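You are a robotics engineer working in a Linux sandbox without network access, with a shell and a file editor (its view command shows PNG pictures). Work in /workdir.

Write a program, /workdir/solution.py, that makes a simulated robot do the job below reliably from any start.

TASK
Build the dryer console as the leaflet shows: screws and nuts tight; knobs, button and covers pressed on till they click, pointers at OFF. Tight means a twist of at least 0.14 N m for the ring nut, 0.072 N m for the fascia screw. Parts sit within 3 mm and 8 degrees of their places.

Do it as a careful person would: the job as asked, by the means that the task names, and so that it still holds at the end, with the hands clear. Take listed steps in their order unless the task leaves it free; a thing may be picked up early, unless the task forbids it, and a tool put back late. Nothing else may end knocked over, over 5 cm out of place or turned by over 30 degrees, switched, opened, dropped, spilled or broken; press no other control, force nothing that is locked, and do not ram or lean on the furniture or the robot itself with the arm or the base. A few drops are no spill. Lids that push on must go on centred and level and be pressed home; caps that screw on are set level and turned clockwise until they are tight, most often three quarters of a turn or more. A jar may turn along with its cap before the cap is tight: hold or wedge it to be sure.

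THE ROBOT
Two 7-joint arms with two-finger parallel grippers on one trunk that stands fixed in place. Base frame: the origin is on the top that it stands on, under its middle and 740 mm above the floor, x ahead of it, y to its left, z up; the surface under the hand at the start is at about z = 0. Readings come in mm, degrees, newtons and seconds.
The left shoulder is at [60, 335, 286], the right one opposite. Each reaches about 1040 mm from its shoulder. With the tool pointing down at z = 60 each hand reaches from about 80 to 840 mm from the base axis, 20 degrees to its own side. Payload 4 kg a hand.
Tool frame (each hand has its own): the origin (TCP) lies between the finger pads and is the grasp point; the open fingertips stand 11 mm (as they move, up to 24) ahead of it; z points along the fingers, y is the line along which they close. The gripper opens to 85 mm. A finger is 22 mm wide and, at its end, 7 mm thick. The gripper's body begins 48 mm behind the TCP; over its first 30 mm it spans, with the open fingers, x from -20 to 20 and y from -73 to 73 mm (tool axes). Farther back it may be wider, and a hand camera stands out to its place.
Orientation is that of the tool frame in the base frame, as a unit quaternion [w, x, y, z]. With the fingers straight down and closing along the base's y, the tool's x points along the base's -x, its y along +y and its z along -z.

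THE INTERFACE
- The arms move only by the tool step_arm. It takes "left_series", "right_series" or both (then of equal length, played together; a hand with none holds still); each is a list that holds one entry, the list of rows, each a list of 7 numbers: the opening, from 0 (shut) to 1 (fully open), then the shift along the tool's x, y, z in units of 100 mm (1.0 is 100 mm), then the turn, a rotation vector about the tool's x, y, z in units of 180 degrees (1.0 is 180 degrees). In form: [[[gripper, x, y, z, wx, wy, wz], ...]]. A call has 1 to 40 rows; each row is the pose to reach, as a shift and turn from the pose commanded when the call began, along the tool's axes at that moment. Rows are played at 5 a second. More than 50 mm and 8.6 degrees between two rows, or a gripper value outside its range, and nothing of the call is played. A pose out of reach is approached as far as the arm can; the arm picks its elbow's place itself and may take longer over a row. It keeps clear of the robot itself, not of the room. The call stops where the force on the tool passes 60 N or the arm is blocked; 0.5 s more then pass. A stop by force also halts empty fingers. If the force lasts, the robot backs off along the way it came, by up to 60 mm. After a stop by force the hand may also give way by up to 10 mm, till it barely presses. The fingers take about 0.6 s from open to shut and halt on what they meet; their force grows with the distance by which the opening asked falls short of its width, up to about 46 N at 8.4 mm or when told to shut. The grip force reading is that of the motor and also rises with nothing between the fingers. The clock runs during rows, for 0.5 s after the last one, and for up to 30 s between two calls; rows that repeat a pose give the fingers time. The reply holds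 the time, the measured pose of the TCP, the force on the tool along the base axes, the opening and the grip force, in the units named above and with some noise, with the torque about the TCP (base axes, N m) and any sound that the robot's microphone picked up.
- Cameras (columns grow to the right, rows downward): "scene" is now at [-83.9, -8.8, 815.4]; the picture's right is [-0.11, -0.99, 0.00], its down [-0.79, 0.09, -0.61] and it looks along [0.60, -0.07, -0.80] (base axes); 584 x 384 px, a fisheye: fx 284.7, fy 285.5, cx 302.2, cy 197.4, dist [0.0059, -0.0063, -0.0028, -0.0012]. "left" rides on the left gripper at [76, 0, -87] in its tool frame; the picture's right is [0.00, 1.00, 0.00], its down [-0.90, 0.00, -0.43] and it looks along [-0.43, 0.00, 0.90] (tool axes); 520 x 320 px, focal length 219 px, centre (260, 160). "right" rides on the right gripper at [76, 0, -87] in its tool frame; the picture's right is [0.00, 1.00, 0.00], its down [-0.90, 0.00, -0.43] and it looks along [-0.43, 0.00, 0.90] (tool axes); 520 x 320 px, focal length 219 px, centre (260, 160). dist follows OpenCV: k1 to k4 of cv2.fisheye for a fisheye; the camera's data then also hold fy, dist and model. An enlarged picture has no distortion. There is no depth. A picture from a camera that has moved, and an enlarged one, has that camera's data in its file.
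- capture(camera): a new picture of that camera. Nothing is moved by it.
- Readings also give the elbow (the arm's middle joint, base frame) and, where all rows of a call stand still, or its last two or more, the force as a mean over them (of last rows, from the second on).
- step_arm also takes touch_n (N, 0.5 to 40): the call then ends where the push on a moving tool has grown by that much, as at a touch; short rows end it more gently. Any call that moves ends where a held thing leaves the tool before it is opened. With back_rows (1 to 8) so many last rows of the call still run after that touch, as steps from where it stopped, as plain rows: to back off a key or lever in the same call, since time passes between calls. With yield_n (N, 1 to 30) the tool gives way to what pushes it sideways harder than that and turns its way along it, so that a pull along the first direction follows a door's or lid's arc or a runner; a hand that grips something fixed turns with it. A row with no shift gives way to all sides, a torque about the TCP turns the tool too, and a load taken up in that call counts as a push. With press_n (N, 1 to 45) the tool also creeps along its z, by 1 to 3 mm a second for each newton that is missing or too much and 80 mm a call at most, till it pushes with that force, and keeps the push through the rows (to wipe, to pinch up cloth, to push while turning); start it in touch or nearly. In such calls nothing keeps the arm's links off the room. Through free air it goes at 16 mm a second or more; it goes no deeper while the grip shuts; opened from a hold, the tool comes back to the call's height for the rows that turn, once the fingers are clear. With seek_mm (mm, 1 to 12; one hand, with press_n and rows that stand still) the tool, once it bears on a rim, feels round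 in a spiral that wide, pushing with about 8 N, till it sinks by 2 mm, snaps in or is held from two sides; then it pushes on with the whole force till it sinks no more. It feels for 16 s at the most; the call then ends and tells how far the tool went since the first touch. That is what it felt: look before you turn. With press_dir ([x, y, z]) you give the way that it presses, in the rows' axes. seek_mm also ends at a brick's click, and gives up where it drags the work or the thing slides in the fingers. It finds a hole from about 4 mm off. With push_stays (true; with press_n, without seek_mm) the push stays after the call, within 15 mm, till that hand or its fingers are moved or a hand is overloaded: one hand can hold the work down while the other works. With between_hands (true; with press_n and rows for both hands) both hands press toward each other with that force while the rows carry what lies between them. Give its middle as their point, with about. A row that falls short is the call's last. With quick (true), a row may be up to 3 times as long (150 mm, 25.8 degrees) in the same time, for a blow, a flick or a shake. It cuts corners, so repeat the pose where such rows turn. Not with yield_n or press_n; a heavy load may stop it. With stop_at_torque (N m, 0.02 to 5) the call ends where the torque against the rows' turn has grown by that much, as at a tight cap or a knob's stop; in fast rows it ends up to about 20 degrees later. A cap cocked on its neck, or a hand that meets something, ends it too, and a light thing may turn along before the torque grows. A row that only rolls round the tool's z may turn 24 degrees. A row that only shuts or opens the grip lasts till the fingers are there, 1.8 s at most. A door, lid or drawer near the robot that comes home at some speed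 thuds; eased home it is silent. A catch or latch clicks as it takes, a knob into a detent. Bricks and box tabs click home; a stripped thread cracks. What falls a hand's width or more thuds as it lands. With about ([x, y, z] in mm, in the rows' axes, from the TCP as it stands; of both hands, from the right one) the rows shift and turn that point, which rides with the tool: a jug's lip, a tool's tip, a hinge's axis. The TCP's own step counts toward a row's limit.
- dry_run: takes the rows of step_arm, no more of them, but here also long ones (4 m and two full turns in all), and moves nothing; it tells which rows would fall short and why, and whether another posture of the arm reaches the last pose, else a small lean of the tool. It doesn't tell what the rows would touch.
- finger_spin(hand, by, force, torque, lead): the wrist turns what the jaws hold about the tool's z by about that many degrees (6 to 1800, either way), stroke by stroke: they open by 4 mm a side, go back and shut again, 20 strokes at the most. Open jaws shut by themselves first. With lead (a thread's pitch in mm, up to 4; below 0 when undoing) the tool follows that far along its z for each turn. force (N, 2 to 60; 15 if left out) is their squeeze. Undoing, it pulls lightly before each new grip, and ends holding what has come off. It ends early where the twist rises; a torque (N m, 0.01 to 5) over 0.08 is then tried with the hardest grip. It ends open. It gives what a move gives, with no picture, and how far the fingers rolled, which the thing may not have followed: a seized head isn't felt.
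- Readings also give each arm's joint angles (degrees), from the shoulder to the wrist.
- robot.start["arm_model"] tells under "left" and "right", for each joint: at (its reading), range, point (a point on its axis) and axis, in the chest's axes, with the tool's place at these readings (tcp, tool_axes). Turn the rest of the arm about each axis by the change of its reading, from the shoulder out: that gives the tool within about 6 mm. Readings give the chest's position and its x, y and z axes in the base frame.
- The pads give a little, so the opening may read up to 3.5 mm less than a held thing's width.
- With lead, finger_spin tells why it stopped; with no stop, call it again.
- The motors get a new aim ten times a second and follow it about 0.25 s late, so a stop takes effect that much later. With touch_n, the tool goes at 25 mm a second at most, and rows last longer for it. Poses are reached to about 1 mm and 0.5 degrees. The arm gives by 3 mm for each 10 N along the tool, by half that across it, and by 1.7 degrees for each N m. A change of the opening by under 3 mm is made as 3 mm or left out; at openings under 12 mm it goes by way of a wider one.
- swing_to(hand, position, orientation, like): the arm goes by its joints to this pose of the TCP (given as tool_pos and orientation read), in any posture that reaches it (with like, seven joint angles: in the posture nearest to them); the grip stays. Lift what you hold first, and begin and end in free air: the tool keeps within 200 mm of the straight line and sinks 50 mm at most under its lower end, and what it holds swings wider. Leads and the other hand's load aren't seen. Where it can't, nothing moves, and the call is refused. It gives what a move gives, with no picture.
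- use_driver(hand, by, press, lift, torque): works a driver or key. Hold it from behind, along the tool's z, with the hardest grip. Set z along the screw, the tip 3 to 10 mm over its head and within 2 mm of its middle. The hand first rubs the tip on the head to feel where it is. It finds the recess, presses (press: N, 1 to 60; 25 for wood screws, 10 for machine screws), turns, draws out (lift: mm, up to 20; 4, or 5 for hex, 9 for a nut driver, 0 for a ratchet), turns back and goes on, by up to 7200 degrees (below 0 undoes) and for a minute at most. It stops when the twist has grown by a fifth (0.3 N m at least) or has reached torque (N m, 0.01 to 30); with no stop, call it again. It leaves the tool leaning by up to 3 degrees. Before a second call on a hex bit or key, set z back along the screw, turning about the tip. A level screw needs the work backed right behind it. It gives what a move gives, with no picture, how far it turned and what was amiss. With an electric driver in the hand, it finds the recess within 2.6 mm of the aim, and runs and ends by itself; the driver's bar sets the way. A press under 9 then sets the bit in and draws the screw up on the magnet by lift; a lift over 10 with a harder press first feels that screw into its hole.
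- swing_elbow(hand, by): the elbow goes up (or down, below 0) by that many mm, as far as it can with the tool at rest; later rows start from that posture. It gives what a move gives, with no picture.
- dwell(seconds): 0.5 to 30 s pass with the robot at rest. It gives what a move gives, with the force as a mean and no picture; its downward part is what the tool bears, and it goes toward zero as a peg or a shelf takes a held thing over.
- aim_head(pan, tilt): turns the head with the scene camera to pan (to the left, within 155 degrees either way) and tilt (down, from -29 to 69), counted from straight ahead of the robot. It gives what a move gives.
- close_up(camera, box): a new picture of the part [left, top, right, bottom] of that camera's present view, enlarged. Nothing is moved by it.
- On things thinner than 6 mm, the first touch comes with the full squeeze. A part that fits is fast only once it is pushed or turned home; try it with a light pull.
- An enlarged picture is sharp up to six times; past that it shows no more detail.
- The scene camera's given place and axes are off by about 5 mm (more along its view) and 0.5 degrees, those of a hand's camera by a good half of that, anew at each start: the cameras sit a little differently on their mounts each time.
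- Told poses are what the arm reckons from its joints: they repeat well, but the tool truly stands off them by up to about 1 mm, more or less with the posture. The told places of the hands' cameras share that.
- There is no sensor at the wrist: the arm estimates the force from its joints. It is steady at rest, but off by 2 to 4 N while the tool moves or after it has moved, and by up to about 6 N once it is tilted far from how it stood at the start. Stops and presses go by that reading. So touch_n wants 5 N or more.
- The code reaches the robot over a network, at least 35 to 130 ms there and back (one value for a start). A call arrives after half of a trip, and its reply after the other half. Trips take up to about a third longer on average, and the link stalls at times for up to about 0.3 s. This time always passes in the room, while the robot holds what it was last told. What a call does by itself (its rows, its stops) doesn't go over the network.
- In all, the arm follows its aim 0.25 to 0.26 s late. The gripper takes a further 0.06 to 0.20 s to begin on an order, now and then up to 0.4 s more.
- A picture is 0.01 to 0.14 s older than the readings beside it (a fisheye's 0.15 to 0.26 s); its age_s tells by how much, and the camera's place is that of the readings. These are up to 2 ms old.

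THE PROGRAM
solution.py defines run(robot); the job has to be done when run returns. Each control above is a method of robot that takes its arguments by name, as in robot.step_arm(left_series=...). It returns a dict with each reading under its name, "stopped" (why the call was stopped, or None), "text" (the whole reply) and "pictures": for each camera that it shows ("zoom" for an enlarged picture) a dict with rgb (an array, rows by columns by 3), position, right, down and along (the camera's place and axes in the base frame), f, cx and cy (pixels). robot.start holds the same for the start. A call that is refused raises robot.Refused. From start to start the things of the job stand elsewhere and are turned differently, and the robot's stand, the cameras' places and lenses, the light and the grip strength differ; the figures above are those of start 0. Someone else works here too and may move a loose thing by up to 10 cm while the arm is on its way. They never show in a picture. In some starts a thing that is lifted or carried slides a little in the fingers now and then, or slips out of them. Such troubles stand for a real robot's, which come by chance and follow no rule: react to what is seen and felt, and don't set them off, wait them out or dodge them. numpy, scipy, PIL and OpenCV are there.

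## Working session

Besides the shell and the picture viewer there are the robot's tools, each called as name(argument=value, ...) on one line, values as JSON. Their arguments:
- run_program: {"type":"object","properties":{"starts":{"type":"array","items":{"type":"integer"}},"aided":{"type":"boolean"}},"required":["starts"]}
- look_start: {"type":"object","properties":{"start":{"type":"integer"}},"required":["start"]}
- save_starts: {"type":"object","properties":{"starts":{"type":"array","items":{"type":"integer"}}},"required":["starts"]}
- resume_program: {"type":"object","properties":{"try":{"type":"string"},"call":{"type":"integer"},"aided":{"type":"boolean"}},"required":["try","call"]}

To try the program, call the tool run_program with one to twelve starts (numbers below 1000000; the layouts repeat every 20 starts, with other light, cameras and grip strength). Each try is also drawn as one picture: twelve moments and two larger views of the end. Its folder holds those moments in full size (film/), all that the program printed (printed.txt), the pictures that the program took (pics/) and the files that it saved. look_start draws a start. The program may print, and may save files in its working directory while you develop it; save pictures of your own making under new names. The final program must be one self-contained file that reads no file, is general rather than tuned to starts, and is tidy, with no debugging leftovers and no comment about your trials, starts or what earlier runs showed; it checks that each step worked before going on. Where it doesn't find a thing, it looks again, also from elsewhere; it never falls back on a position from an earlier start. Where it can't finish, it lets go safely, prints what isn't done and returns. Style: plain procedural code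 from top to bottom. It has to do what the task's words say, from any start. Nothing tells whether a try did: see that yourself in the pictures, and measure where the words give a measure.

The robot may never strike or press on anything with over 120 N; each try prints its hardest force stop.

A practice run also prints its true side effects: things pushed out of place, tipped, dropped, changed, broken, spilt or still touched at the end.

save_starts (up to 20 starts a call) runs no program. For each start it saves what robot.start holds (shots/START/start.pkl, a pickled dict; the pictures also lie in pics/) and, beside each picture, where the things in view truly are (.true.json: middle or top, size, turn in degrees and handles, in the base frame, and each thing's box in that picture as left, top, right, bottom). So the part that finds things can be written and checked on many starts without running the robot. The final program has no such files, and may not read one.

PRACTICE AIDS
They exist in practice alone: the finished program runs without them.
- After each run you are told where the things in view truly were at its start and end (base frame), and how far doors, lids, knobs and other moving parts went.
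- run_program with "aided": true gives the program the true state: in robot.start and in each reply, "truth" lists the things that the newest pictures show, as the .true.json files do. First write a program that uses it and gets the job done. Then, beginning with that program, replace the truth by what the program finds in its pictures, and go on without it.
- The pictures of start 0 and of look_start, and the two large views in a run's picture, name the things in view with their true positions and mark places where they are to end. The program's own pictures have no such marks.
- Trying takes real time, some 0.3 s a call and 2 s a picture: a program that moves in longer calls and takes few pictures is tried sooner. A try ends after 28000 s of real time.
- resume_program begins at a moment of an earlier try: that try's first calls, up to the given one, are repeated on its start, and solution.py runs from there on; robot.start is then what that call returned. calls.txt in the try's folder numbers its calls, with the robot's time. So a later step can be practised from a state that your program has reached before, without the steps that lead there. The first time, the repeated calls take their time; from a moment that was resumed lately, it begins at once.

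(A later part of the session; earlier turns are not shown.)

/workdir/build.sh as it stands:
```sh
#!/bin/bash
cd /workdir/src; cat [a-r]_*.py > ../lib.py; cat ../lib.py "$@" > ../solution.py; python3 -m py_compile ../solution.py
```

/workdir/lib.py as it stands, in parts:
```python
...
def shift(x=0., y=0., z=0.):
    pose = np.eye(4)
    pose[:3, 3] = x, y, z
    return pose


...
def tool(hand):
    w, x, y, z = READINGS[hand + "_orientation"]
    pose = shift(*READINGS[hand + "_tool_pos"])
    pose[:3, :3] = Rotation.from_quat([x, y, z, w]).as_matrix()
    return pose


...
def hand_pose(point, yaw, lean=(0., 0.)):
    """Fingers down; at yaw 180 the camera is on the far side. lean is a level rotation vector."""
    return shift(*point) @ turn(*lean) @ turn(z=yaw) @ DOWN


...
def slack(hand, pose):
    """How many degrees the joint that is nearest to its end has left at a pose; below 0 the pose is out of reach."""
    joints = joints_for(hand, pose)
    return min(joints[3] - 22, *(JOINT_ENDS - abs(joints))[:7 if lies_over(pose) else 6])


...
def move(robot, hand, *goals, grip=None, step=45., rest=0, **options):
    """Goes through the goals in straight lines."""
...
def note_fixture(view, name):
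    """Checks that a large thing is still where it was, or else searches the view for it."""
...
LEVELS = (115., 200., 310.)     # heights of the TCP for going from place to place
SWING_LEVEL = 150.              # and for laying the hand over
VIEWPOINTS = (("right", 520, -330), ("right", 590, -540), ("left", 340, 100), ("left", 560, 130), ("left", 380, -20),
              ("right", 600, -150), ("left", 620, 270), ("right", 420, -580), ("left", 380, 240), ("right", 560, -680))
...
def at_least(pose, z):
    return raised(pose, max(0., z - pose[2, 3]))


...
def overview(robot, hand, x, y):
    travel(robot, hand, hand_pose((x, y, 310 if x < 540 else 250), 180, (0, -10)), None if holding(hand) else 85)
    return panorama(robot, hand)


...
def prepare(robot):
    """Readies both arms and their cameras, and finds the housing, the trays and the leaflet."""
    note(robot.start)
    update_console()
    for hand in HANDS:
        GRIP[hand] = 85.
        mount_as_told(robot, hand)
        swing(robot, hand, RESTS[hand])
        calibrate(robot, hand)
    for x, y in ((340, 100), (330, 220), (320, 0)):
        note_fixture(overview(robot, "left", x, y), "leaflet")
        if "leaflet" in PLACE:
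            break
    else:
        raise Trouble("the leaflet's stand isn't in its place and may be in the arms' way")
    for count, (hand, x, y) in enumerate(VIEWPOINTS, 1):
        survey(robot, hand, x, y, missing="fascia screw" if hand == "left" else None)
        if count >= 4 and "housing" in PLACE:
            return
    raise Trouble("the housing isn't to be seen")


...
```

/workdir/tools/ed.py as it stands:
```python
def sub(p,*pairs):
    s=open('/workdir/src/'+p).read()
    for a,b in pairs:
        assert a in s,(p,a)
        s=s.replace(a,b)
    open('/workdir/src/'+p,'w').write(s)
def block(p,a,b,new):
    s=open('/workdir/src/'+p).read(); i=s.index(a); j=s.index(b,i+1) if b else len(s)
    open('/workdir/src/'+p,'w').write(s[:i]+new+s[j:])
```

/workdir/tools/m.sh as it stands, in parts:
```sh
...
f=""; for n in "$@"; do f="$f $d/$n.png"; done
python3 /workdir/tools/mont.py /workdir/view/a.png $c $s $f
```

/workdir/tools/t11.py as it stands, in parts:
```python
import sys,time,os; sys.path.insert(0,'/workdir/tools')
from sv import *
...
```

run_program(starts=[112,113,114,115,116,117,118,119,120,121,122,123])

```text
start 112: the program ran to its end; ended at 1246 s after 651 calls; force stops 0; side effects: none; picture: runs/048_start112/film.png
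truly, at the start (base frame, mm): console housing middle [536.0, -218.0, 17.0], turned 100.0 degrees; timer switch middle [653.0, -593.0, 32.0], turned 96.0 degrees; heat switch middle [581.0, -601.0, 32.0], turned 96.0 degrees; signal switch middle [724.0, -585.0, 32.0], turned 96.0 degrees; buzzer middle [718.0, -501.0, 17.0], turned 96.0 degrees; time display middle [643.0, -509.0, 21.0], turned 96.0 degrees; start switch middle [575.0, -517.0, 26.0], turned 96.0 degrees; console fascia middle [671.0, -200.0, 19.0], turned 98.0 degrees; ring nut middle [656.0, 154.0, 8.0], turned 99.0 degrees; control knob middle [665.0, 97.0, 17.0], turned 99.0 degrees; ring nut middle [591.0, 143.0, 8.0], turned 99.0 degrees; control knob middle [600.0, 87.0, 17.0], turned 99.0 degrees; ring nut middle [526.0, 133.0, 8.0], turned 99.0 degrees; control knob middle [535.0, 76.0, 17.0], turned 99.0 degrees; start button middle [435.0, 55.0, 11.0], turned 147.0 degrees; end cover middle [495.0, -608.0, 15.0], turned 96.0 degrees
truly, at the end (base frame, mm): console housing middle [531.0, -215.0, 17.0], turned 99.0 degrees; signal switch middle [530.0, -224.0, 33.0], turned 98.0 degrees; time display middle [511.0, -109.0, 22.0], turned 99.0 degrees; start switch middle [505.0, -49.0, 27.0], turned 99.0 degrees; console fascia middle [531.0, -214.0, 36.0], turned 99.0 degrees; control knob middle [556.0, -368.0, 53.0], turned 102.0 degrees; control knob middle [544.0, -296.0, 53.0], turned 98.0 degrees; ring nut middle [533.0, -224.0, 42.0], turned 52.0 degrees; control knob middle [533.0, -224.0, 53.0], turned 100.0 degrees; start button middle [505.0, -49.0, 47.0], turned 6.0 degrees; end cover middle [565.0, -424.0, 37.0], turned 99.0 degrees; end cover middle [498.0, -6.0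, 37.0], turned 98.0 degrees; console screwdriver middle [543.0, 197.0, 19.0], turned -171.0 degrees; teal towel middle [318.0, 348.0, 20.0], its own corners [[395.0, 374.0, 3.0], [301.0, 270.0, 4.0], [180.0, 357.0, 3.0], [370.0, 454.0, 5.0]], 31% lying open; knob tray middle [532.0, 137.0, 9.0], turned 99.0 degrees; dryer console leaflet middle [260.0, -284.0, 133.0], turned 91.0 degrees
fascia screw: the fingers didn't close on it; trying again
fascia screw: it isn't where it was; trying again
The console is built.

start 113: the program ran to its end; ended at 1460 s after 678 calls; force stops 0; side effects: none; picture: runs/048_start113/film.png
truly, at the start (base frame, mm): console housing middle [530.0, -250.0, 17.0], turned 88.0 degrees; timer switch middle [645.0, -651.0, 32.0], turned 92.0 degrees; heat switch middle [573.0, -653.0, 32.0], turned 92.0 degrees; signal switch middle [717.0, -649.0, 32.0], turned 92.0 degrees; buzzer middle [717.0, -564.0, 17.0], turned 92.0 degrees; time display middle [642.0, -566.0, 21.0], turned 92.0 degrees; start switch middle [574.0, -568.0, 26.0], turned 92.0 degrees; console fascia middle [665.0, -247.0, 19.0], turned 86.0 degrees; ring nut middle [671.0, 100.0, 8.0], turned 92.0 degrees; control knob middle [673.0, 43.0, 17.0], turned 92.0 degrees; ring nut middle [605.0, 98.0, 8.0], turned 92.0 degrees; control knob middle [607.0, 41.0, 17.0], turned 92.0 degrees; ring nut middle [539.0, 96.0, 8.0], turned 92.0 degrees; control knob middle [541.0, 39.0, 17.0], turned 92.0 degrees; start button middle [465.0, 109.0, 11.0], turned -112.0 degrees; fascia screw middle [261.0, 3.0, 4.0], turned 136.0 degrees
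truly, at the end (base frame, mm): console housing middle [525.0, -249.0, 17.0], turned 88.0 degrees; heat switch middle [519.0, -331.0, 33.0], turned 87.0 degrees; signal switch middle [522.0, -257.0, 33.0], turned 87.0 degrees; buzzer middle [527.0, -201.0, 18.0], turned 60.0 degrees; time display middle [527.0, -141.0, 22.0], turned 88.0 degrees; console fascia middle [525.0, -248.0, 36.0], turned 88.0 degrees; control knob middle [522.0, -331.0, 53.0], turned 89.0 degrees; ring nut middle [522.0, -331.0, 42.0], turned 26.0 degrees; control knob middle [525.0, -258.0, 53.0], turned 87.0 degrees; ring nut middle [519.0, -403.0, 42.0], turned 29.0 degrees; control knob middle [519.0, -404.0, 53.0], turned 91.0 degrees; start button middle [533.0, -81.0, 47.0], turned -84.0 degrees; end cover middle [534.0, -37.0, 37.0], turned 87.0 degrees; end cover middle [517.0, -460.0, 37.0], turned -92.0 degrees; teal towel middle [361.0, 316.0, 20.0], its own corners [[439.0, 336.0, 3.0], [338.0, 239.0, 4.0], [224.0, 335.0, 3.0], [420.0, 417.0, 5.0]], 31% lying open; console screwdriver middle [564.0, 158.0, 19.0], turned -178.0 degrees
signal switch: it slipped from the fingers; trying again
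The console is built.

start 114: the program ran to its end; ended at 1235 s after 520 calls; force stops 0; side effects: none; picture: runs/048_start114/film.png
truly, at the start (base frame, mm): console housing middle [505.0, -261.0, 17.0], turned 96.0 degrees; timer switch middle [647.0, -658.0, 32.0], turned 95.0 degrees; heat switch middle [575.0, -665.0, 32.0], turned 95.0 degrees; signal switch middle [719.0, -652.0, 32.0], turned 95.0 degrees; buzzer middle [714.0, -567.0, 17.0], turned 95.0 degrees; time display middle [639.0, -573.0, 21.0], turned 95.0 degrees; start switch middle [571.0, -580.0, 26.0], turned 95.0 degrees; console fascia middle [652.0, -258.0, 19.0], turned 102.0 degrees; ring nut middle [577.0, 127.0, 8.0], turned 102.0 degrees; control knob middle [590.0, 72.0, 17.0], turned 102.0 degrees; ring nut middle [513.0, 113.0, 8.0], turned 102.0 degrees; control knob middle [525.0, 57.0, 17.0], turned 102.0 degrees; ring nut middle [449.0, 99.0, 8.0], turned 102.0 degrees; control knob middle [461.0, 43.0, 17.0], turned 102.0 degrees; start button middle [373.0, 8.0, 11.0], turned -163.0 degrees; fascia screw middle [397.0, -39.0, 4.0], turned -170.0 degrees
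truly, at the end (base frame, mm): console housing middle [500.0, -259.0, 17.0], turned 95.0 degrees; time display middle [487.0, -151.0, 22.0], turned 95.0 degrees; console fascia middle [499.0, -258.0, 36.0], turned 95.0 degrees; ring nut middle [514.0, -413.0, 42.0], turned 59.0 degrees; control knob middle [514.0, -413.0, 53.0], turned 95.0 degrees; ring nut middle [507.0, -341.0, 42.0], turned 61.0 degrees; control knob middle [501.0, -268.0, 53.0], turned 95.0 degrees; ring nut middle [501.0, -268.0, 42.0], turned 54.0 degrees; control knob middle [507.0, -341.0, 53.0], turned 96.0 degrees; start button middle [485.0, -91.0, 47.0], turned 100.0 degrees; end cover middle [519.0, -470.0, 37.0], turned 95.0 degrees; end cover middle [481.0, -48.0, 37.0], turned 95.0 degrees; console screwdriver middle [462.0, 164.0, 19.0], turned -168.0 degrees; teal towel middle [304.0, 287.0, 20.0], its own corners [[381.0, 313.0, 3.0], [286.0, 210.0, 4.0], [166.0, 297.0, 3.0], [356.0, 393.0, 5.0]], 31% lying open; fascia rest middle [652.0, -258.0, 8.0], turned 102.0 degrees; dryer console leaflet middle [242.0, -300.0, 133.0], turned 93.0 degrees
The console is built.

start 115: the program ran to its end; ended at 1191 s after 588 calls; force stops 0; side effects: none; picture: runs/048_start115/film.png
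truly, at the start (base frame, mm): console housing middle [474.0, -169.0, 17.0], turned 87.0 degrees; timer switch middle [609.0, -561.0, 32.0], turned 91.0 degrees; heat switch middle [537.0, -562.0, 32.0], turned 91.0 degrees; signal switch middle [681.0, -559.0, 32.0], turned 91.0 degrees; buzzer middle [682.0, -474.0, 17.0], turned 91.0 degrees; time display middle [607.0, -476.0, 21.0], turned 91.0 degrees; start switch middle [538.0, -477.0, 26.0], turned 91.0 degrees; console fascia middle [609.0, -188.0, 19.0], turned 90.0 degrees; ring nut middle [667.0, 179.0, 8.0], turned 87.0 degrees; control knob middle [664.0, 122.0, 17.0], turned 87.0 degrees; ring nut middle [601.0, 182.0, 8.0], turned 87.0 degrees; control knob middle [598.0, 126.0, 17.0], turned 87.0 degrees; ring nut middle [535.0, 186.0, 8.0], turned 87.0 degrees; control knob middle [532.0, 129.0, 17.0], turned 87.0 degrees; start button middle [413.0, 218.0, 11.0], turned 121.0 degrees; fascia screw middle [474.0, 181.0, 8.0], turned -147.0 degrees
truly, at the end (base frame, mm): console housing middle [470.0, -170.0, 17.0], turned 86.0 degrees; time display middle [473.0, -62.0, 22.0], turned 86.0 degrees; console fascia middle [470.0, -169.0, 36.0], turned 86.0 degrees; ring nut middle [470.0, -179.0, 42.0], turned 103.0 degrees; control knob middle [465.0, -252.0, 53.0], turned 86.0 degrees; ring nut middle [465.0, -252.0, 42.0], turned 62.0 degrees; control knob middle [460.0, -324.0, 53.0], turned 86.0 degrees; ring nut middle [460.0, -325.0, 42.0], turned 39.0 degrees; control knob middle [469.0, -179.0, 53.0], turned 86.0 degrees; start button middle [481.0, -3.0, 47.0], turned 177.0 degrees; fascia screw middle [457.0, -381.0, 35.0], turned -128.0 degrees; end cover middle [457.0, -381.0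, 37.0], turned 87.0 degrees; fascia screw middle [483.0, 42.0, 35.0], turned 119.0 degrees; end cover middle [483.0, 42.0, 37.0], turned 86.0 degrees; console screwdriver middle [566.0, 245.0, 19.0], turned 177.0 degrees; teal towel middle [360.0, 407.0, 20.0], its own corners [[438.0, 426.0, 3.0], [336.0, 331.0, 4.0], [223.0, 428.0, 3.0], [421.0, 508.0, 5.0]], 31% lying open
The console is built.

start 116: the program ran to its end; ended at 34 s after 32 calls; force stops 0; side effects: none; picture: runs/048_start116/film.png
truly, at the start (base frame, mm): console housing middle [449.0, -144.0, 17.0], turned 87.0 degrees; timer switch middle [562.0, -558.0, 32.0], turned 87.0 degrees; heat switch middle [490.0, -554.0, 32.0], turned 87.0 degrees; signal switch middle [634.0, -561.0, 32.0], turned 87.0 degrees; buzzer middle [641.0, -477.0, 17.0], turned 87.0 degrees; time display middle [566.0, -473.0, 21.0], turned 87.0 degrees; start switch middle [497.0, -469.0, 26.0], turned 87.0 degrees; console fascia middle [635.0, -144.0, 19.0], turned 81.0 degrees; ring nut middle [676.0, 199.0, 8.0], turned 91.0 degrees; control knob middle [674.0, 142.0, 17.0], turned 90.0 degrees; ring nut middle [609.0, 199.0, 8.0], turned 90.0 degrees; control knob middle [647.0, 194.0, 17.0], turned 157.0 degrees; ring nut middle [543.0, 199.0, 8.0], turned 90.0 degrees; end cover middle [404.0, -547.0, 15.0], turned 87.0 degrees; end cover middle [408.0, -463.0, 15.0], turned 87.0 degrees; dryer console leaflet middle [571.0, 45.0, 162.0], turned 152.0 degrees
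truly, at the end (base frame, mm): console housing middle [449.0, -144.0, 17.0], turned 87.0 degrees; timer switch middle [562.0, -558.0, 32.0], turned 87.0 degrees; heat switch middle [490.0, -554.0, 32.0], turned 87.0 degrees; signal switch middle [634.0, -561.0, 32.0], turned 87.0 degrees; buzzer middle [641.0, -477.0, 17.0], turned 87.0 degrees; time display middle [566.0, -473.0, 21.0], turned 87.0 degrees; start switch middle [497.0, -469.0, 26.0], turned 87.0 degrees; console fascia middle [635.0, -144.0, 19.0], turned 81.0 degrees; control knob middle [647.0, 194.0, 17.0], turned 157.0 degrees; start button middle [448.0, 212.0, 11.0], turned -37.0 degrees; fascia screw middle [410.0, 219.0, 7.0], turned -71.0 degrees; end cover middle [404.0, -547.0, 15.0], turned 87.0 degrees; end cover middle [408.0, -463.0, 15.0], turned 87.0 degrees; dryer console leaflet middle [560.0, 45.0, 162.0], turned 165.0 degrees; switch tray middle [514.0, -510.0, 6.0], turned 87.0 degrees; fascia rest middle [634.0, -144.0, 8.0], turned 81.0 degrees
Stopped: the leaflet's stand isn't in its place and may be in the arms' way. Not fitted: 1 timer switch, 1 heat switch, 1 signal switch, 1 buzzer, 1 time display, 1 start switch, 1 fascia, 2 fascia screw, 3 ring nut, 1 start button, 3 control knob, 2 end cover.

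start 117: the program ran to its end; ended at 1301 s after 652 calls; force stops 0; side effects: none; picture: runs/048_start117/film.png
truly, at the start (base frame, mm): console housing middle [471.0, -171.0, 17.0], turned 91.0 degrees; timer switch middle [592.0, -562.0, 32.0], turned 90.0 degrees; heat switch middle [520.0, -562.0, 32.0], turned 90.0 degrees; signal switch middle [664.0, -562.0, 32.0], turned 90.0 degrees; buzzer middle [667.0, -477.0, 17.0], turned 90.0 degrees; time display middle [592.0, -477.0, 21.0], turned 90.0 degrees; start switch middle [523.0, -477.0, 26.0], turned 90.0 degrees; console fascia middle [681.0, -169.0, 19.0], turned 86.0 degrees; ring nut middle [684.0, 189.0, 8.0], turned 84.0 degrees; control knob middle [678.0, 132.0, 17.0], turned 84.0 degrees; ring nut middle [618.0, 195.0, 8.0], turned 84.0 degrees; control knob middle [613.0, 139.0, 17.0], turned 84.0 degrees; ring nut middle [553.0, 202.0, 8.0], turned 84.0 degrees; control knob middle [547.0, 145.0, 17.0], turned 84.0 degrees; start button middle [483.0, 180.0, 11.0], turned 55.0 degrees; end cover middle [434.0, -559.0, 15.0], turned 90.0 degrees
truly, at the end (base frame, mm): console housing middle [469.0, -171.0, 17.0], turned 91.0 degrees; signal switch middle [466.0, -180.0, 33.0], turned 90.0 degrees; time display middle [464.0, -63.0, 22.0], turned 91.0 degrees; console fascia middle [468.0, -170.0, 36.0], turned 91.0 degrees; control knob middle [471.0, -326.0, 53.0], turned 91.0 degrees; control knob middle [470.0, -253.0, 53.0], turned 91.0 degrees; ring nut middle [469.0, -180.0, 42.0], turned 91.0 degrees; control knob middle [469.0, -180.0, 53.0], turned 92.0 degrees; start button middle [466.0, -3.0, 47.0], turned 71.0 degrees; fascia screw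 middle [465.0, 41.0, 35.0], turned 74.0 degrees; end cover middle [472.0, -383.0, 37.0], turned 91.0 degrees; end cover middle [465.0, 41.0, 37.0], turned 91.0 degrees; console screwdriver middle [586.0, 260.0, 19.0], turned 174.0 degrees; teal towel middle [374.0, 411.0, 20.0], its own corners [[454.0, 427.0, 3.0], [348.0, 335.0, 4.0], [239.0, 437.0, 3.0], [439.0, 509.0, 5.0]], 31% lying open; knob tray middle [560.0, 204.0, 9.0], turned 84.0 degrees; switch tray middle [542.0, -517.0, 6.0], turned 90.0 degrees
fascia screw: the fingers didn't close on it; trying again
fascia screw: it isn't where it was; trying again
The console is built.

start 118: the program ran to its end; ended at 1232 s after 559 calls; force stops 0; side effects: none; picture: runs/048_start118/film.png
truly, at the start (base frame, mm): console housing middle [500.0, -158.0, 17.0], turned 87.0 degrees; timer switch middle [572.0, -549.0, 32.0], turned 89.0 degrees; heat switch middle [500.0, -549.0, 32.0], turned 89.0 degrees; signal switch middle [644.0, -550.0, 32.0], turned 89.0 degrees; buzzer middle [648.0, -465.0, 17.0], turned 89.0 degrees; time display middle [573.0, -464.0, 21.0], turned 89.0 degrees; start switch middle [504.0, -464.0, 26.0], turned 89.0 degrees; console fascia middle [648.0, -141.0, 19.0], turned 97.0 degrees; ring nut middle [656.0, 198.0, 8.0], turned 90.0 degrees; control knob middle [656.0, 141.0, 17.0], turned 90.0 degrees; ring nut middle [590.0, 197.0, 8.0], turned 90.0 degrees; control knob middle [590.0, 140.0, 17.0], turned 90.0 degrees; ring nut middle [524.0, 197.0, 8.0], turned 90.0 degrees; control knob middle [524.0, 140.0, 17.0], turned 90.0 degrees; start button middle [434.0, 164.0, 11.0], turned 19.0 degrees; fascia screw middle [383.0, 84.0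, 4.0], turned 60.0 degrees
truly, at the end (base frame, mm): console housing middle [500.0, -161.0, 17.0], turned 87.0 degrees; time display middle [503.0, -53.0, 22.0], turned 87.0 degrees; console fascia middle [500.0, -160.0, 36.0], turned 86.0 degrees; ring nut middle [496.0, -243.0, 42.0], turned 69.0 degrees; control knob middle [491.0, -316.0, 53.0], turned 87.0 degrees; ring nut middle [500.0, -170.0, 42.0], turned 91.0 degrees; control knob middle [496.0, -243.0, 53.0], turned 85.0 degrees; ring nut middle [491.0, -316.0, 42.0], turned 33.0 degrees; control knob middle [500.0, -170.0, 53.0], turned 86.0 degrees; start button middle [511.0, 6.0, 47.0], turned 30.0 degrees; fascia screw middle [513.0, 51.0, 35.0], turned 61.0 degrees; end cover middle [513.0, 51.0, 37.0], turned 85.0 degrees; end cover middle [488.0, -373.0, 37.0], turned 86.0 degrees; console screwdriver middle [551.0, 258.0, 19.0], turned -180.0 degrees; knob tray middle [531.0, 200.0, 9.0], turned 90.0 degrees; teal towel middle [354.0, 426.0, 20.0], its own corners [[433.0, 442.0, 3.0], [328.0, 350.0, 4.0], [219.0, 451.0, 3.0], [418.0, 525.0, 5.0]], 31% lying open
fascia: it slipped from the fingers; trying again
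The console is built.

start 119: the program ran to its end; ended at 1155 s after 544 calls; force stops 0; side effects: none; picture: runs/048_start119/film.png
truly, at the start (base frame, mm): console housing middle [473.0, -119.0, 17.0], turned 98.0 degrees; timer switch middle [656.0, -501.0, 32.0], turned 93.0 degrees; heat switch middle [584.0, -505.0, 32.0], turned 93.0 degrees; signal switch middle [728.0, -498.0, 32.0], turned 93.0 degrees; buzzer middle [727.0, -413.0, 17.0], turned 93.0 degrees; time display middle [652.0, -416.0, 21.0], turned 93.0 degrees; start switch middle [583.0, -420.0, 26.0], turned 93.0 degrees; console fascia middle [618.0, -75.0, 19.0], turned 96.0 degrees; ring nut middle [636.0, 270.0, 8.0], turned 93.0 degrees; control knob middle [639.0, 213.0, 17.0], turned 93.0 degrees; ring nut middle [570.0, 266.0, 8.0], turned 93.0 degrees; control knob middle [573.0, 209.0, 17.0], turned 93.0 degrees; ring nut middle [504.0, 262.0, 8.0], turned 93.0 degrees; control knob middle [507.0, 205.0, 17.0], turned 93.0 degrees; start button middle [444.0, 204.0, 11.0], turned 93.0 degrees; fascia screw middle [444.0, 245.0, 8.0], turned 150.0 degrees
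truly, at the end (base frame, mm): console housing middle [472.0, -118.0, 17.0], turned 98.0 degrees; signal switch middle [470.0, -128.0, 33.0], turned 97.0 degrees; time display middle [454.0, -12.0, 22.0], turned 98.0 degrees; start switch middle [449.0, 48.0, 27.0], turned 98.0 degrees; console fascia middle [471.0, -118.0, 36.0], turned 98.0 degrees; control knob middle [473.0, -127.0, 53.0], turned 99.0 degrees; control knob middle [483.0, -200.0, 53.0], turned 98.0 degrees; ring nut middle [473.0, -127.0, 42.0], turned 104.0 degrees; control knob middle [493.0, -272.0, 53.0], turned 97.0 degrees; start button middle [449.0, 48.0, 47.0], turned 148.0 degrees; end cover middle [443.0, 92.0, 37.0], turned 97.0 degrees; end cover middle [501.0, -328.0, 37.0], turned 98.0 degrees; console screwdriver middle [528.0, 324.0, 19.0], turned -177.0 degrees; knob tray middle [511.0, 265.0, 9.0], turned 93.0 degrees; teal towel middle [331.0, 443.0, 20.0], its own corners [[408.0, 467.0, 3.0], [311.0, 366.0, 4.0], [194.0, 457.0, 3.0], [386.0, 547.0, 5.0]], 31% lying open; switch tray middle [604.0, -459.0, 6.0], turned 93.0 degrees
ring nut: the fingers didn't close on it; trying again
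ring nut: it isn't where it was; trying again
The console is built.

start 120: the program ran to its end; ended at 1321 s after 644 calls; force stops 0; side effects: none; picture: runs/048_start120/film.png
truly, at the start (base frame, mm): console housing middle [508.0, -134.0, 17.0], turned 99.0 degrees; timer switch middle [632.0, -508.0, 32.0], turned 96.0 degrees; heat switch middle [560.0, -515.0, 32.0], turned 96.0 degrees; signal switch middle [704.0, -500.0, 32.0], turned 96.0 degrees; buzzer middle [697.0, -415.0, 17.0], turned 96.0 degrees; time display middle [623.0, -423.0, 21.0], turned 96.0 degrees; start switch middle [554.0, -431.0, 26.0], turned 96.0 degrees; console fascia middle [673.0, -126.0, 19.0], turned 93.0 degrees; ring nut middle [628.0, 233.0, 8.0], turned 95.0 degrees; control knob middle [632.0, 177.0, 17.0], turned 95.0 degrees; ring nut middle [562.0, 228.0, 8.0], turned 95.0 degrees; control knob middle [566.0, 171.0, 17.0], turned 95.0 degrees; ring nut middle [496.0, 223.0, 8.0], turned 95.0 degrees; control knob middle [501.0, 166.0, 17.0], turned 95.0 degrees; start button middle [412.0, 203.0, 11.0], turned 38.0 degrees; fascia screw middle [304.0, 197.0, 4.0], turned -21.0 degrees
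truly, at the end (base frame, mm): console housing middle [502.0, -132.0, 17.0], turned 98.0 degrees; time display middle [483.0, -25.0, 22.0], turned 98.0 degrees; console fascia middle [502.0, -130.0, 36.0], turned 98.0 degrees; ring nut middle [514.0, -212.0, 42.0], turned 67.0 degrees; control knob middle [525.0, -285.0, 53.0], turned 99.0 degrees; ring nut middle [504.0, -140.0, 42.0], turned 108.0 degrees; control knob middle [514.0, -213.0, 53.0], turned 98.0 degrees; ring nut middle [525.0, -285.0, 42.0], turned 55.0 degrees; control knob middle [504.0, -140.0, 53.0], turned 100.0 degrees; start button middle [478.0, 34.0, 47.0], turned 62.0 degrees; end cover middle [533.0, -341.0, 37.0], turned 99.0 degrees; end cover middle [472.0, 78.0, 37.0], turned 97.0 degrees; console screwdriver middle [518.0, 286.0, 19.0], turned -175.0 degrees; knob tray middle [503.0, 226.0, 9.0], turned 95.0 degrees; switch tray middle [577.0, -468.0, 6.0], turned 96.0 degrees; teal towel middle [301.0, 429.0, 20.0], its own corners [[378.0, 454.0, 3.0], [284.0, 351.0, 4.0], [164.0, 438.0, 3.0], [354.0, 534.0, 5.0]], 31% lying open
The console is built.

start 121: the program ran to its end; ended at 1285 s after 684 calls; force stops 0; side effects: none; picture: runs/048_start121/film.png
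truly, at the start (base frame, mm): console housing middle [502.0, -161.0, 17.0], turned 89.0 degrees; timer switch middle [593.0, -564.0, 32.0], turned 90.0 degrees; heat switch middle [521.0, -564.0, 32.0], turned 90.0 degrees; signal switch middle [665.0, -564.0, 32.0], turned 90.0 degrees; buzzer middle [668.0, -479.0, 17.0], turned 90.0 degrees; time display middle [593.0, -479.0, 21.0], turned 90.0 degrees; start switch middle [524.0, -479.0, 26.0], turned 90.0 degrees; console fascia middle [640.0, -166.0, 19.0], turned 80.0 degrees; ring nut middle [685.0, 224.0, 8.0], turned 91.0 degrees; control knob middle [686.0, 167.0, 17.0], turned 91.0 degrees; ring nut middle [619.0, 223.0, 8.0], turned 91.0 degrees; control knob middle [620.0, 166.0, 17.0], turned 91.0 degrees; ring nut middle [553.0, 222.0, 8.0], turned 91.0 degrees; control knob middle [554.0, 165.0, 17.0], turned 91.0 degrees; start button middle [445.0, 158.0, 11.0], turned -141.0 degrees; end cover middle [435.0, -561.0, 15.0], turned 90.0 degrees
truly, at the end (base frame, mm): console housing middle [498.0, -159.0, 17.0], turned 89.0 degrees; timer switch middle [492.0, -313.0, 33.0], turned 89.0 degrees; heat switch middle [493.0, -241.0, 33.0], turned 89.0 degrees; signal switch middle [495.0, -167.0, 33.0], turned 88.0 degrees; time display middle [497.0, -51.0, 22.0], turned 89.0 degrees; start switch middle [501.0, 9.0, 27.0], turned 89.0 degrees; console fascia middle [497.0, -158.0, 36.0], turned 89.0 degrees; control knob middle [498.0, -168.0, 53.0], turned 90.0 degrees; control knob middle [495.0, -314.0, 53.0], turned 91.0 degrees; ring nut middle [495.0, -313.0, 42.0], turned 74.0 degrees; control knob middle [496.0, -241.0, 53.0], turned 90.0 degrees; start button middle [501.0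, 9.0, 47.0], turned -98.0 degrees; end cover middle [494.0, -371.0, 37.0], turned 89.0 degrees; end cover middle [502.0, 53.0, 37.0], turned 89.0 degrees; console screwdriver middle [580.0, 285.0, 19.0], turned -180.0 degrees; knob tray middle [560.0, 227.0, 9.0], turned 90.0 degrees
fascia screw: the fingers didn't close on it; trying again
fascia screw: it isn't where it was; trying again
fascia screw: the fingers came down on something; trying again
fascia screw: the fingers came down on something; trying again
fascia screw: it doesn't go into its place; trying again
The console is built.

start 122: the program ran to its end; ended at 1132 s after 541 calls; force stops 0; side effects: none; picture: runs/048_start122/film.png
truly, at the start (base frame, mm): console housing middle [460.0, -232.0, 17.0], turned 83.0 degrees; timer switch middle [586.0, -636.0, 32.0], turned 88.0 degrees; heat switch middle [514.0, -634.0, 32.0], turned 88.0 degrees; signal switch middle [658.0, -638.0, 32.0], turned 88.0 degrees; time display middle [589.0, -551.0, 21.0], turned 88.0 degrees; start switch middle [520.0, -549.0, 26.0], turned 88.0 degrees; console fascia middle [601.0, -232.0, 19.0], turned 88.0 degrees; ring nut middle [656.0, 127.0, 8.0], turned 92.0 degrees; control knob middle [658.0, 70.0, 17.0], turned 92.0 degrees; ring nut middle [590.0, 124.0, 8.0], turned 92.0 degrees; control knob middle [592.0, 67.0, 17.0], turned 92.0 degrees; ring nut middle [524.0, 122.0, 8.0], turned 92.0 degrees; control knob middle [526.0, 65.0, 17.0], turned 92.0 degrees; start button middle [442.0, 99.0, 11.0], turned -178.0 degrees; fascia screw middle [287.0, 9.0, 4.0], turned -177.0 degrees; end cover middle [428.0, -628.0, 15.0], turned 88.0 degrees
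truly, at the end (base frame, mm): console housing middle [454.0, -230.0, 17.0], turned 82.0 degrees; time display middle [467.0, -123.0, 22.0], turned 82.0 degrees; console fascia middle [454.0, -229.0, 36.0], turned 82.0 degrees; ring nut middle [432.0, -384.0, 42.0], turned 79.0 degrees; control knob middle [432.0, -384.0, 53.0], turned 83.0 degrees; ring nut middle [443.0, -311.0, 42.0], turned 29.0 degrees; control knob middle [443.0, -311.0, 53.0], turned 81.0 degrees; ring nut middle [453.0, -239.0, 42.0], turned 15.0 degrees; control knob middle [453.0, -239.0, 53.0], turned 81.0 degrees; start button middle [479.0, -65.0, 47.0], turned -156.0 degrees; end cover middle [485.0, -21.0, 37.0], turned 81.0 degrees; end cover middle [424.0, -440.0, 37.0], turned 82.0 degrees; teal towel middle [339.0, 338.0, 20.0], its own corners [[419.0, 356.0, 3.0], [315.0, 262.0, 4.0], [204.0, 361.0, 3.0], [402.0, 438.0, 5.0]], 31% lying open; console screwdriver middle [549.0, 184.0, 19.0], turned -178.0 degrees; fascia rest middle [601.0, -232.0, 8.0], turned 88.0 degrees; knob tray middle [531.0, 125.0, 9.0], turned 92.0 degrees
The console is built.

start 123: the program ran to its end; ended at 1139 s after 524 calls; force stops 0; side effects: none; picture: runs/048_start123/film.png
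truly, at the start (base frame, mm): console housing middle [455.0, -302.0, 17.0], turned 88.0 degrees; timer switch middle [580.0, -703.0, 32.0], turned 89.0 degrees; heat switch middle [508.0, -702.0, 32.0], turned 89.0 degrees; signal switch middle [652.0, -704.0, 32.0], turned 89.0 degrees; buzzer middle [656.0, -619.0, 17.0], turned 89.0 degrees; time display middle [581.0, -618.0, 21.0], turned 89.0 degrees; start switch middle [512.0, -617.0, 26.0], turned 89.0 degrees; console fascia middle [589.0, -308.0, 19.0], turned 80.0 degrees; ring nut middle [682.0, 68.0, 8.0], turned 96.0 degrees; control knob middle [688.0, 12.0, 17.0], turned 96.0 degrees; ring nut middle [616.0, 61.0, 8.0], turned 96.0 degrees; control knob middle [622.0, 5.0, 17.0], turned 96.0 degrees; ring nut middle [551.0, 54.0, 8.0], turned 96.0 degrees; control knob middle [557.0, -2.0, 17.0], turned 96.0 degrees; start button middle [456.0, 45.0, 11.0], turned -177.0 degrees; fascia screw middle [424.0, 76.0, 8.0], turned -75.0 degrees
truly, at the end (base frame, mm): console housing middle [451.0, -294.0, 17.0], turned 87.0 degrees; time display middle [453.0, -186.0, 22.0], turned 87.0 degrees; console fascia middle [450.0, -293.0, 36.0], turned 87.0 degrees; ring nut middle [447.0, -376.0, 42.0], turned 87.0 degrees; control knob middle [443.0, -449.0, 53.0], turned 85.0 degrees; ring nut middle [443.0, -449.0, 42.0], turned 44.0 degrees; control knob middle [447.0, -376.0, 53.0], turned 86.0 degrees; ring nut middle [450.0, -303.0, 42.0], turned 37.0 degrees; control knob middle [450.0, -303.0, 53.0], turned 88.0 degrees; start button middle [460.0, -126.0, 47.0], turned 135.0 degrees; fascia screw middle [440.0, -506.0, 35.0], turned -110.0 degrees; end cover middle [462.0, -83.0, 37.0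], turned 87.0 degrees; end cover middle [440.0, -506.0, 37.0], turned -93.0 degrees; teal towel middle [381.0, 276.0, 20.0], its own corners [[461.0, 290.0, 3.0], [353.0, 201.0, 4.0], [247.0, 305.0, 3.0], [449.0, 373.0, 5.0]], 31% lying open; fascia rest middle [589.0, -308.0, 8.0], turned 80.0 degrees; console screwdriver middle [571.0, 118.0, 19.0], turned -174.0 degrees
The console is built.
```

```bash
cd /workdir; cp solution.py old/solution048.py; cp -r src old/src048; ls runs/048_start116 runs/048_start116/film runs/048_start118/film | tr '\n' ' '; head -20 runs/048_start116/calls.txt | tr '\n' ';'
```

```text
runs/048_start116: calls.txt film film.png pics printed.txt solution.py  runs/048_start116/film: 00_0s.png 01_8s.png 02_8s.png 03_15s.png 04_15s.png 05_22s.png 06_22s.png 07_27s.png 08_27s.png 09_34s.png 10_34s.png 11_34s.png  runs/048_start118/film: 00_0s.png 01_46s.png 02_77s.png 03_132s.png 04_182s.png 05_263s.png 06_326s.png 07_469s.png 08_600s.png 09_897s.png 10_1058s.png 11_1232s.png 1 2.5 s swing_to;2 5.0 s swing_to;3 7.5 s swing_to;4 10.2 s swing_to;5 10.2 s close_up;6 11.8 s step_arm;7 11.9 s close_up;8 14.9 s swing_to;9 17.4 s swing_to;10 19.8 s swing_to;11 22.3 s swing_to;12 22.4 s close_up;13 23.9 s step_arm;14 24.0 s close_up;15 27.3 s step_arm;16 27.4 s capture;17 27.4 s close_up;18 27.6 s close_up;19 27.6 s close_up;20 27.7 s close_up;
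```

View /workdir/runs/048_start116/film.png

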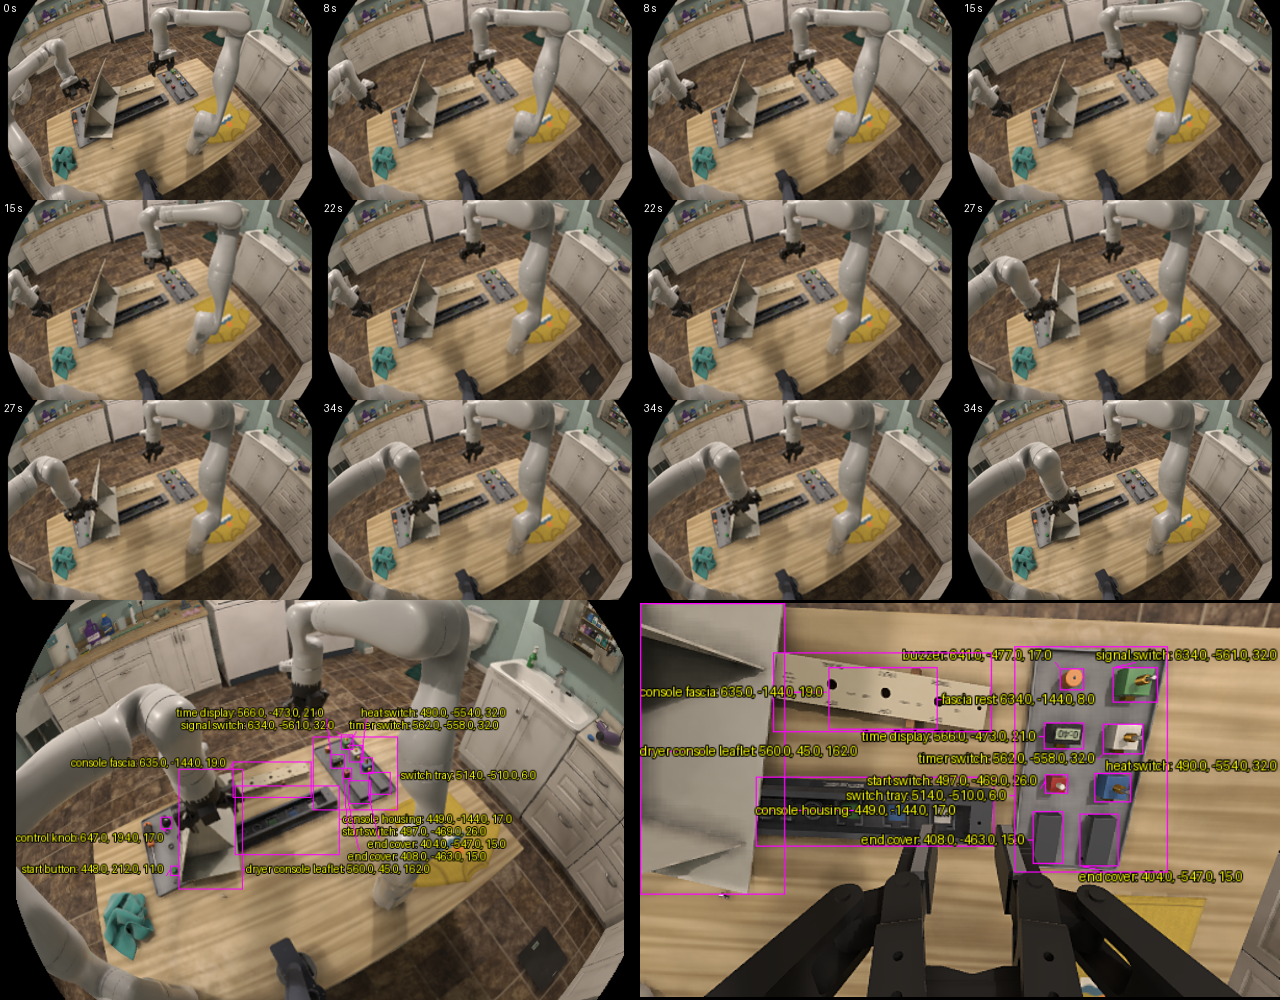

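```bash
cd /workdir; cat > /tmp/e.py <<'E'
import sys; sys.path.insert(0,'/workdir/tools')
from ed import *
sub('i_job.py',('''        note_fixture(overview(robot, "left", x, y), "leaflet")
''','''        move(robot, "left", at_least(tool("left"), OVER_ALL), shift(x, y, OVER_ALL) @ hand_pose((0, 0, 0), 180, (0, -10)), grip=85)
        note_fixture(overview(robot, "left", x, y), "leaflet")
'''.replace('shift(x, y, OVER_ALL) @ hand_pose((0, 0, 0)','hand_pose((x, y, OVER_ALL)')))
sub('g_travel.py',('''SWING_LEVEL = 150.              # and for laying the hand over
''','''SWING_LEVEL = 150.              # for laying the hand over
OVER_ALL = 355.                 # and for going where nothing has been looked at yet
'''))
E
python3 /tmp/e.py; grep -n "guesses" src/d_vision.py | head -2; sed -i 's/\btrials\b/guesses/g' src/d_vision.py; ./build.sh; python3 tools/chk.py; python3 - <<'E'
from lib import *
print([round(slack('left',hand_pose((x,y,355),180,(0,-10)))) for x,y in ((500,330),(340,100),(330,220),(320,0))])
import cv2
ims=[]
for s in (112,113,114,115,117,118,119,120,121,122,123):
    im=cv2.imread(f'runs/048_start{s}/film.png')[600:,640:]; im=cv2.resize(im,None,fx=.68,fy=.68,interpolation=cv2.INTER_AREA); cv2.putText(im,str(s),(5,265),0,.7,(255,255,255),2); ims.append(im)
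ims.append(0*ims[0]); cv2.imwrite('view/a.png',np.vstack([np.hstack(ims[i:i+3]) for i in range(0,12,3)]))
E
diff old/solution048.py solution.py | grep '^>' | cut -c1-150
```

```text
undefined set()
unused {'ANYHOW', 'run', 'BY_ITS_SHANK'}
[40, 38, 33, 35]
>         guesses = best + np.vstack([np.zeros(6), RANDOM.normal(size=(count, 6)) * width])
>         turns = Rotation.from_rotvec(guesses[:, 3:], degrees=True).as_matrix()
>         score = -.002 * ((guesses / sigma) ** 2).sum(1)
>             pixels = project(view, carry(pose, points[chosen] @ turns.transpose(0, 2, 1) + guesses[:, None, :3]))
>         best, width, count = guesses[score.argmax()], width * .35, 900
> SWING_LEVEL = 150.              # for laying the hand over
> OVER_ALL = 355.                 # and for going where nothing has been looked at yet
>         move(robot, "left", at_least(tool("left"), OVER_ALL), hand_pose((x, y, OVER_ALL), 180, (0, -10)), grip=85)
```

View /workdir/view/a.png

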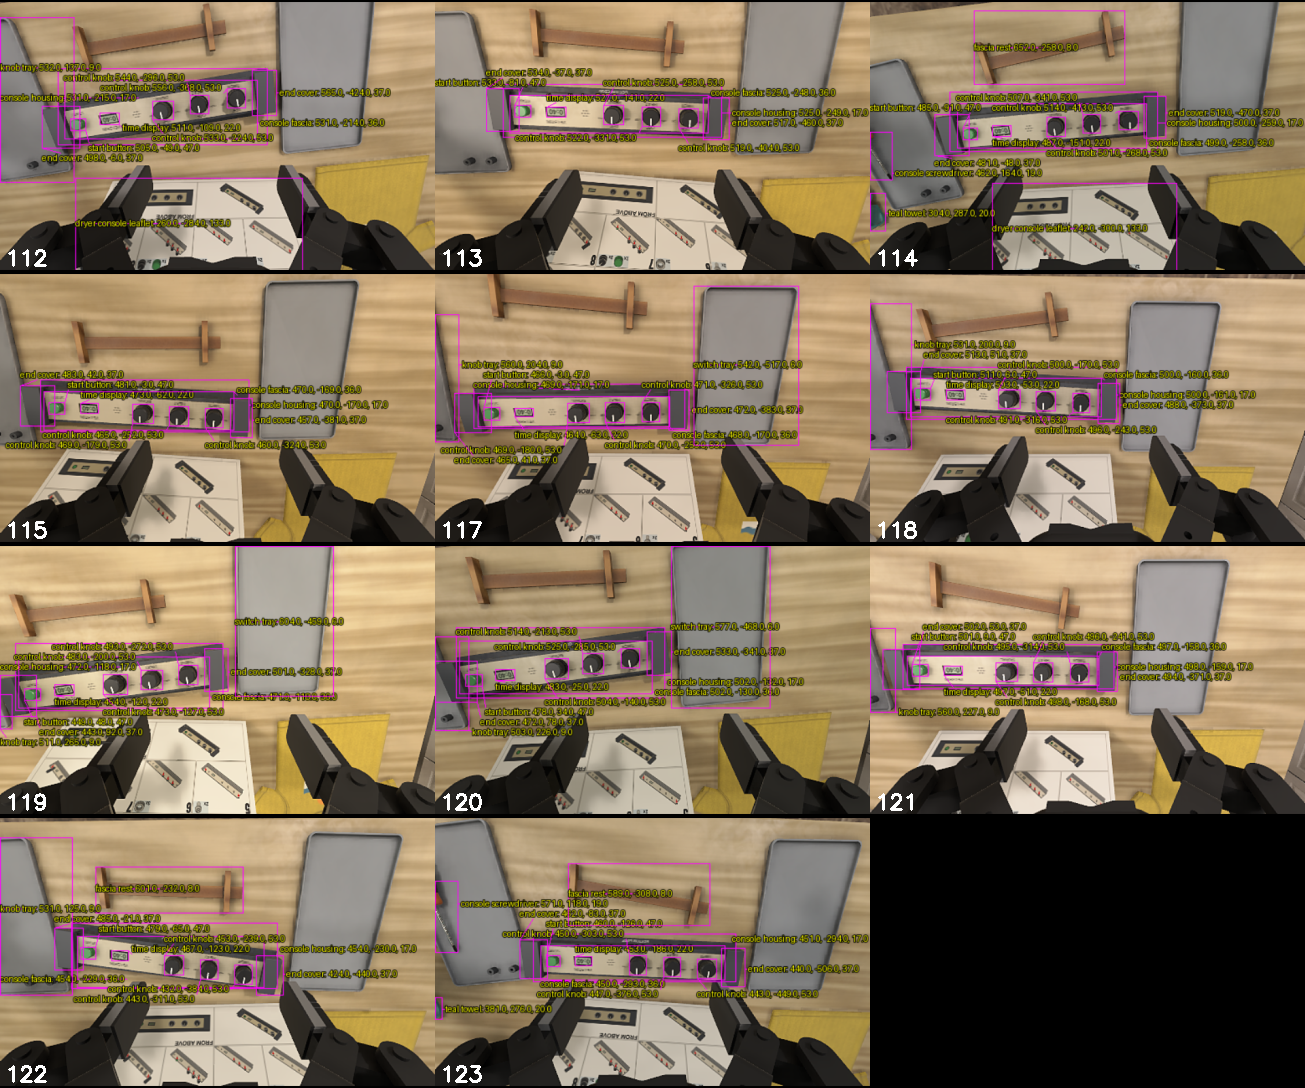

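run_program(starts=[136])

```text
start 136: the program ran to its end; ended at 28 s after 23 calls; force stops 0; side effects: none; picture: runs/049_start136/film.png
truly, at the start (base frame, mm): console housing middle [449.0, -144.0, 17.0], turned 87.0 degrees; timer switch middle [562.0, -558.0, 32.0], turned 87.0 degrees; heat switch middle [490.0, -554.0, 32.0], turned 87.0 degrees; signal switch middle [634.0, -561.0, 32.0], turned 87.0 degrees; buzzer middle [641.0, -477.0, 17.0], turned 87.0 degrees; time display middle [566.0, -473.0, 21.0], turned 87.0 degrees; start switch middle [497.0, -469.0, 26.0], turned 87.0 degrees; console fascia middle [635.0, -144.0, 19.0], turned 81.0 degrees; control knob middle [674.0, 142.0, 17.0], turned 90.0 degrees; ring nut middle [609.0, 199.0, 8.0], turned 90.0 degrees; control knob middle [647.0, 194.0, 17.0], turned 157.0 degrees; end cover middle [404.0, -547.0, 15.0], turned 87.0 degrees; fascia screw middle [291.0, 87.0, 4.0], turned 172.0 degrees; end cover middle [408.0, -463.0, 15.0], turned 87.0 degrees; dryer console leaflet middle [571.0, 45.0, 162.0], turned 152.0 degrees; switch tray middle [514.0, -510.0, 6.0], turned 87.0 degrees
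truly, at the end (base frame, mm): console housing middle [449.0, -144.0, 17.0], turned 87.0 degrees; timer switch middle [562.0, -558.0, 32.0], turned 87.0 degrees; heat switch middle [490.0, -554.0, 32.0], turned 87.0 degrees; signal switch middle [634.0, -561.0, 32.0], turned 87.0 degrees; buzzer middle [641.0, -477.0, 17.0], turned 87.0 degrees; time display middle [566.0, -473.0, 21.0], turned 87.0 degrees; start switch middle [497.0, -469.0, 26.0], turned 87.0 degrees; console fascia middle [635.0, -144.0, 19.0], turned 81.0 degrees; control knob middle [674.0, 142.0, 17.0], turned 90.0 degrees; ring nut middle [609.0, 199.0, 8.0], turned 90.0 degrees; control knob middle [647.0, 194.0, 17.0], turned 157.0 degrees; end cover middle [404.0, -547.0, 15.0], turned 87.0 degrees; fascia screw middle [291.0, 87.0, 4.0], turned 172.0 degrees; end cover middle [408.0, -463.0, 15.0], turned 87.0 degrees; console screwdriver middle [572.0, 269.0, 19.0], turned 178.0 degrees; switch tray middle [514.0, -510.0, 6.0], turned 87.0 degrees
Stopped: the left camera doesn't show its fingers. Not fitted: 1 timer switch, 1 heat switch, 1 signal switch, 1 buzzer, 1 time display, 1 start switch, 1 fascia, 2 fascia screw, 3 ring nut, 1 start button, 3 control knob, 2 end cover.
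```

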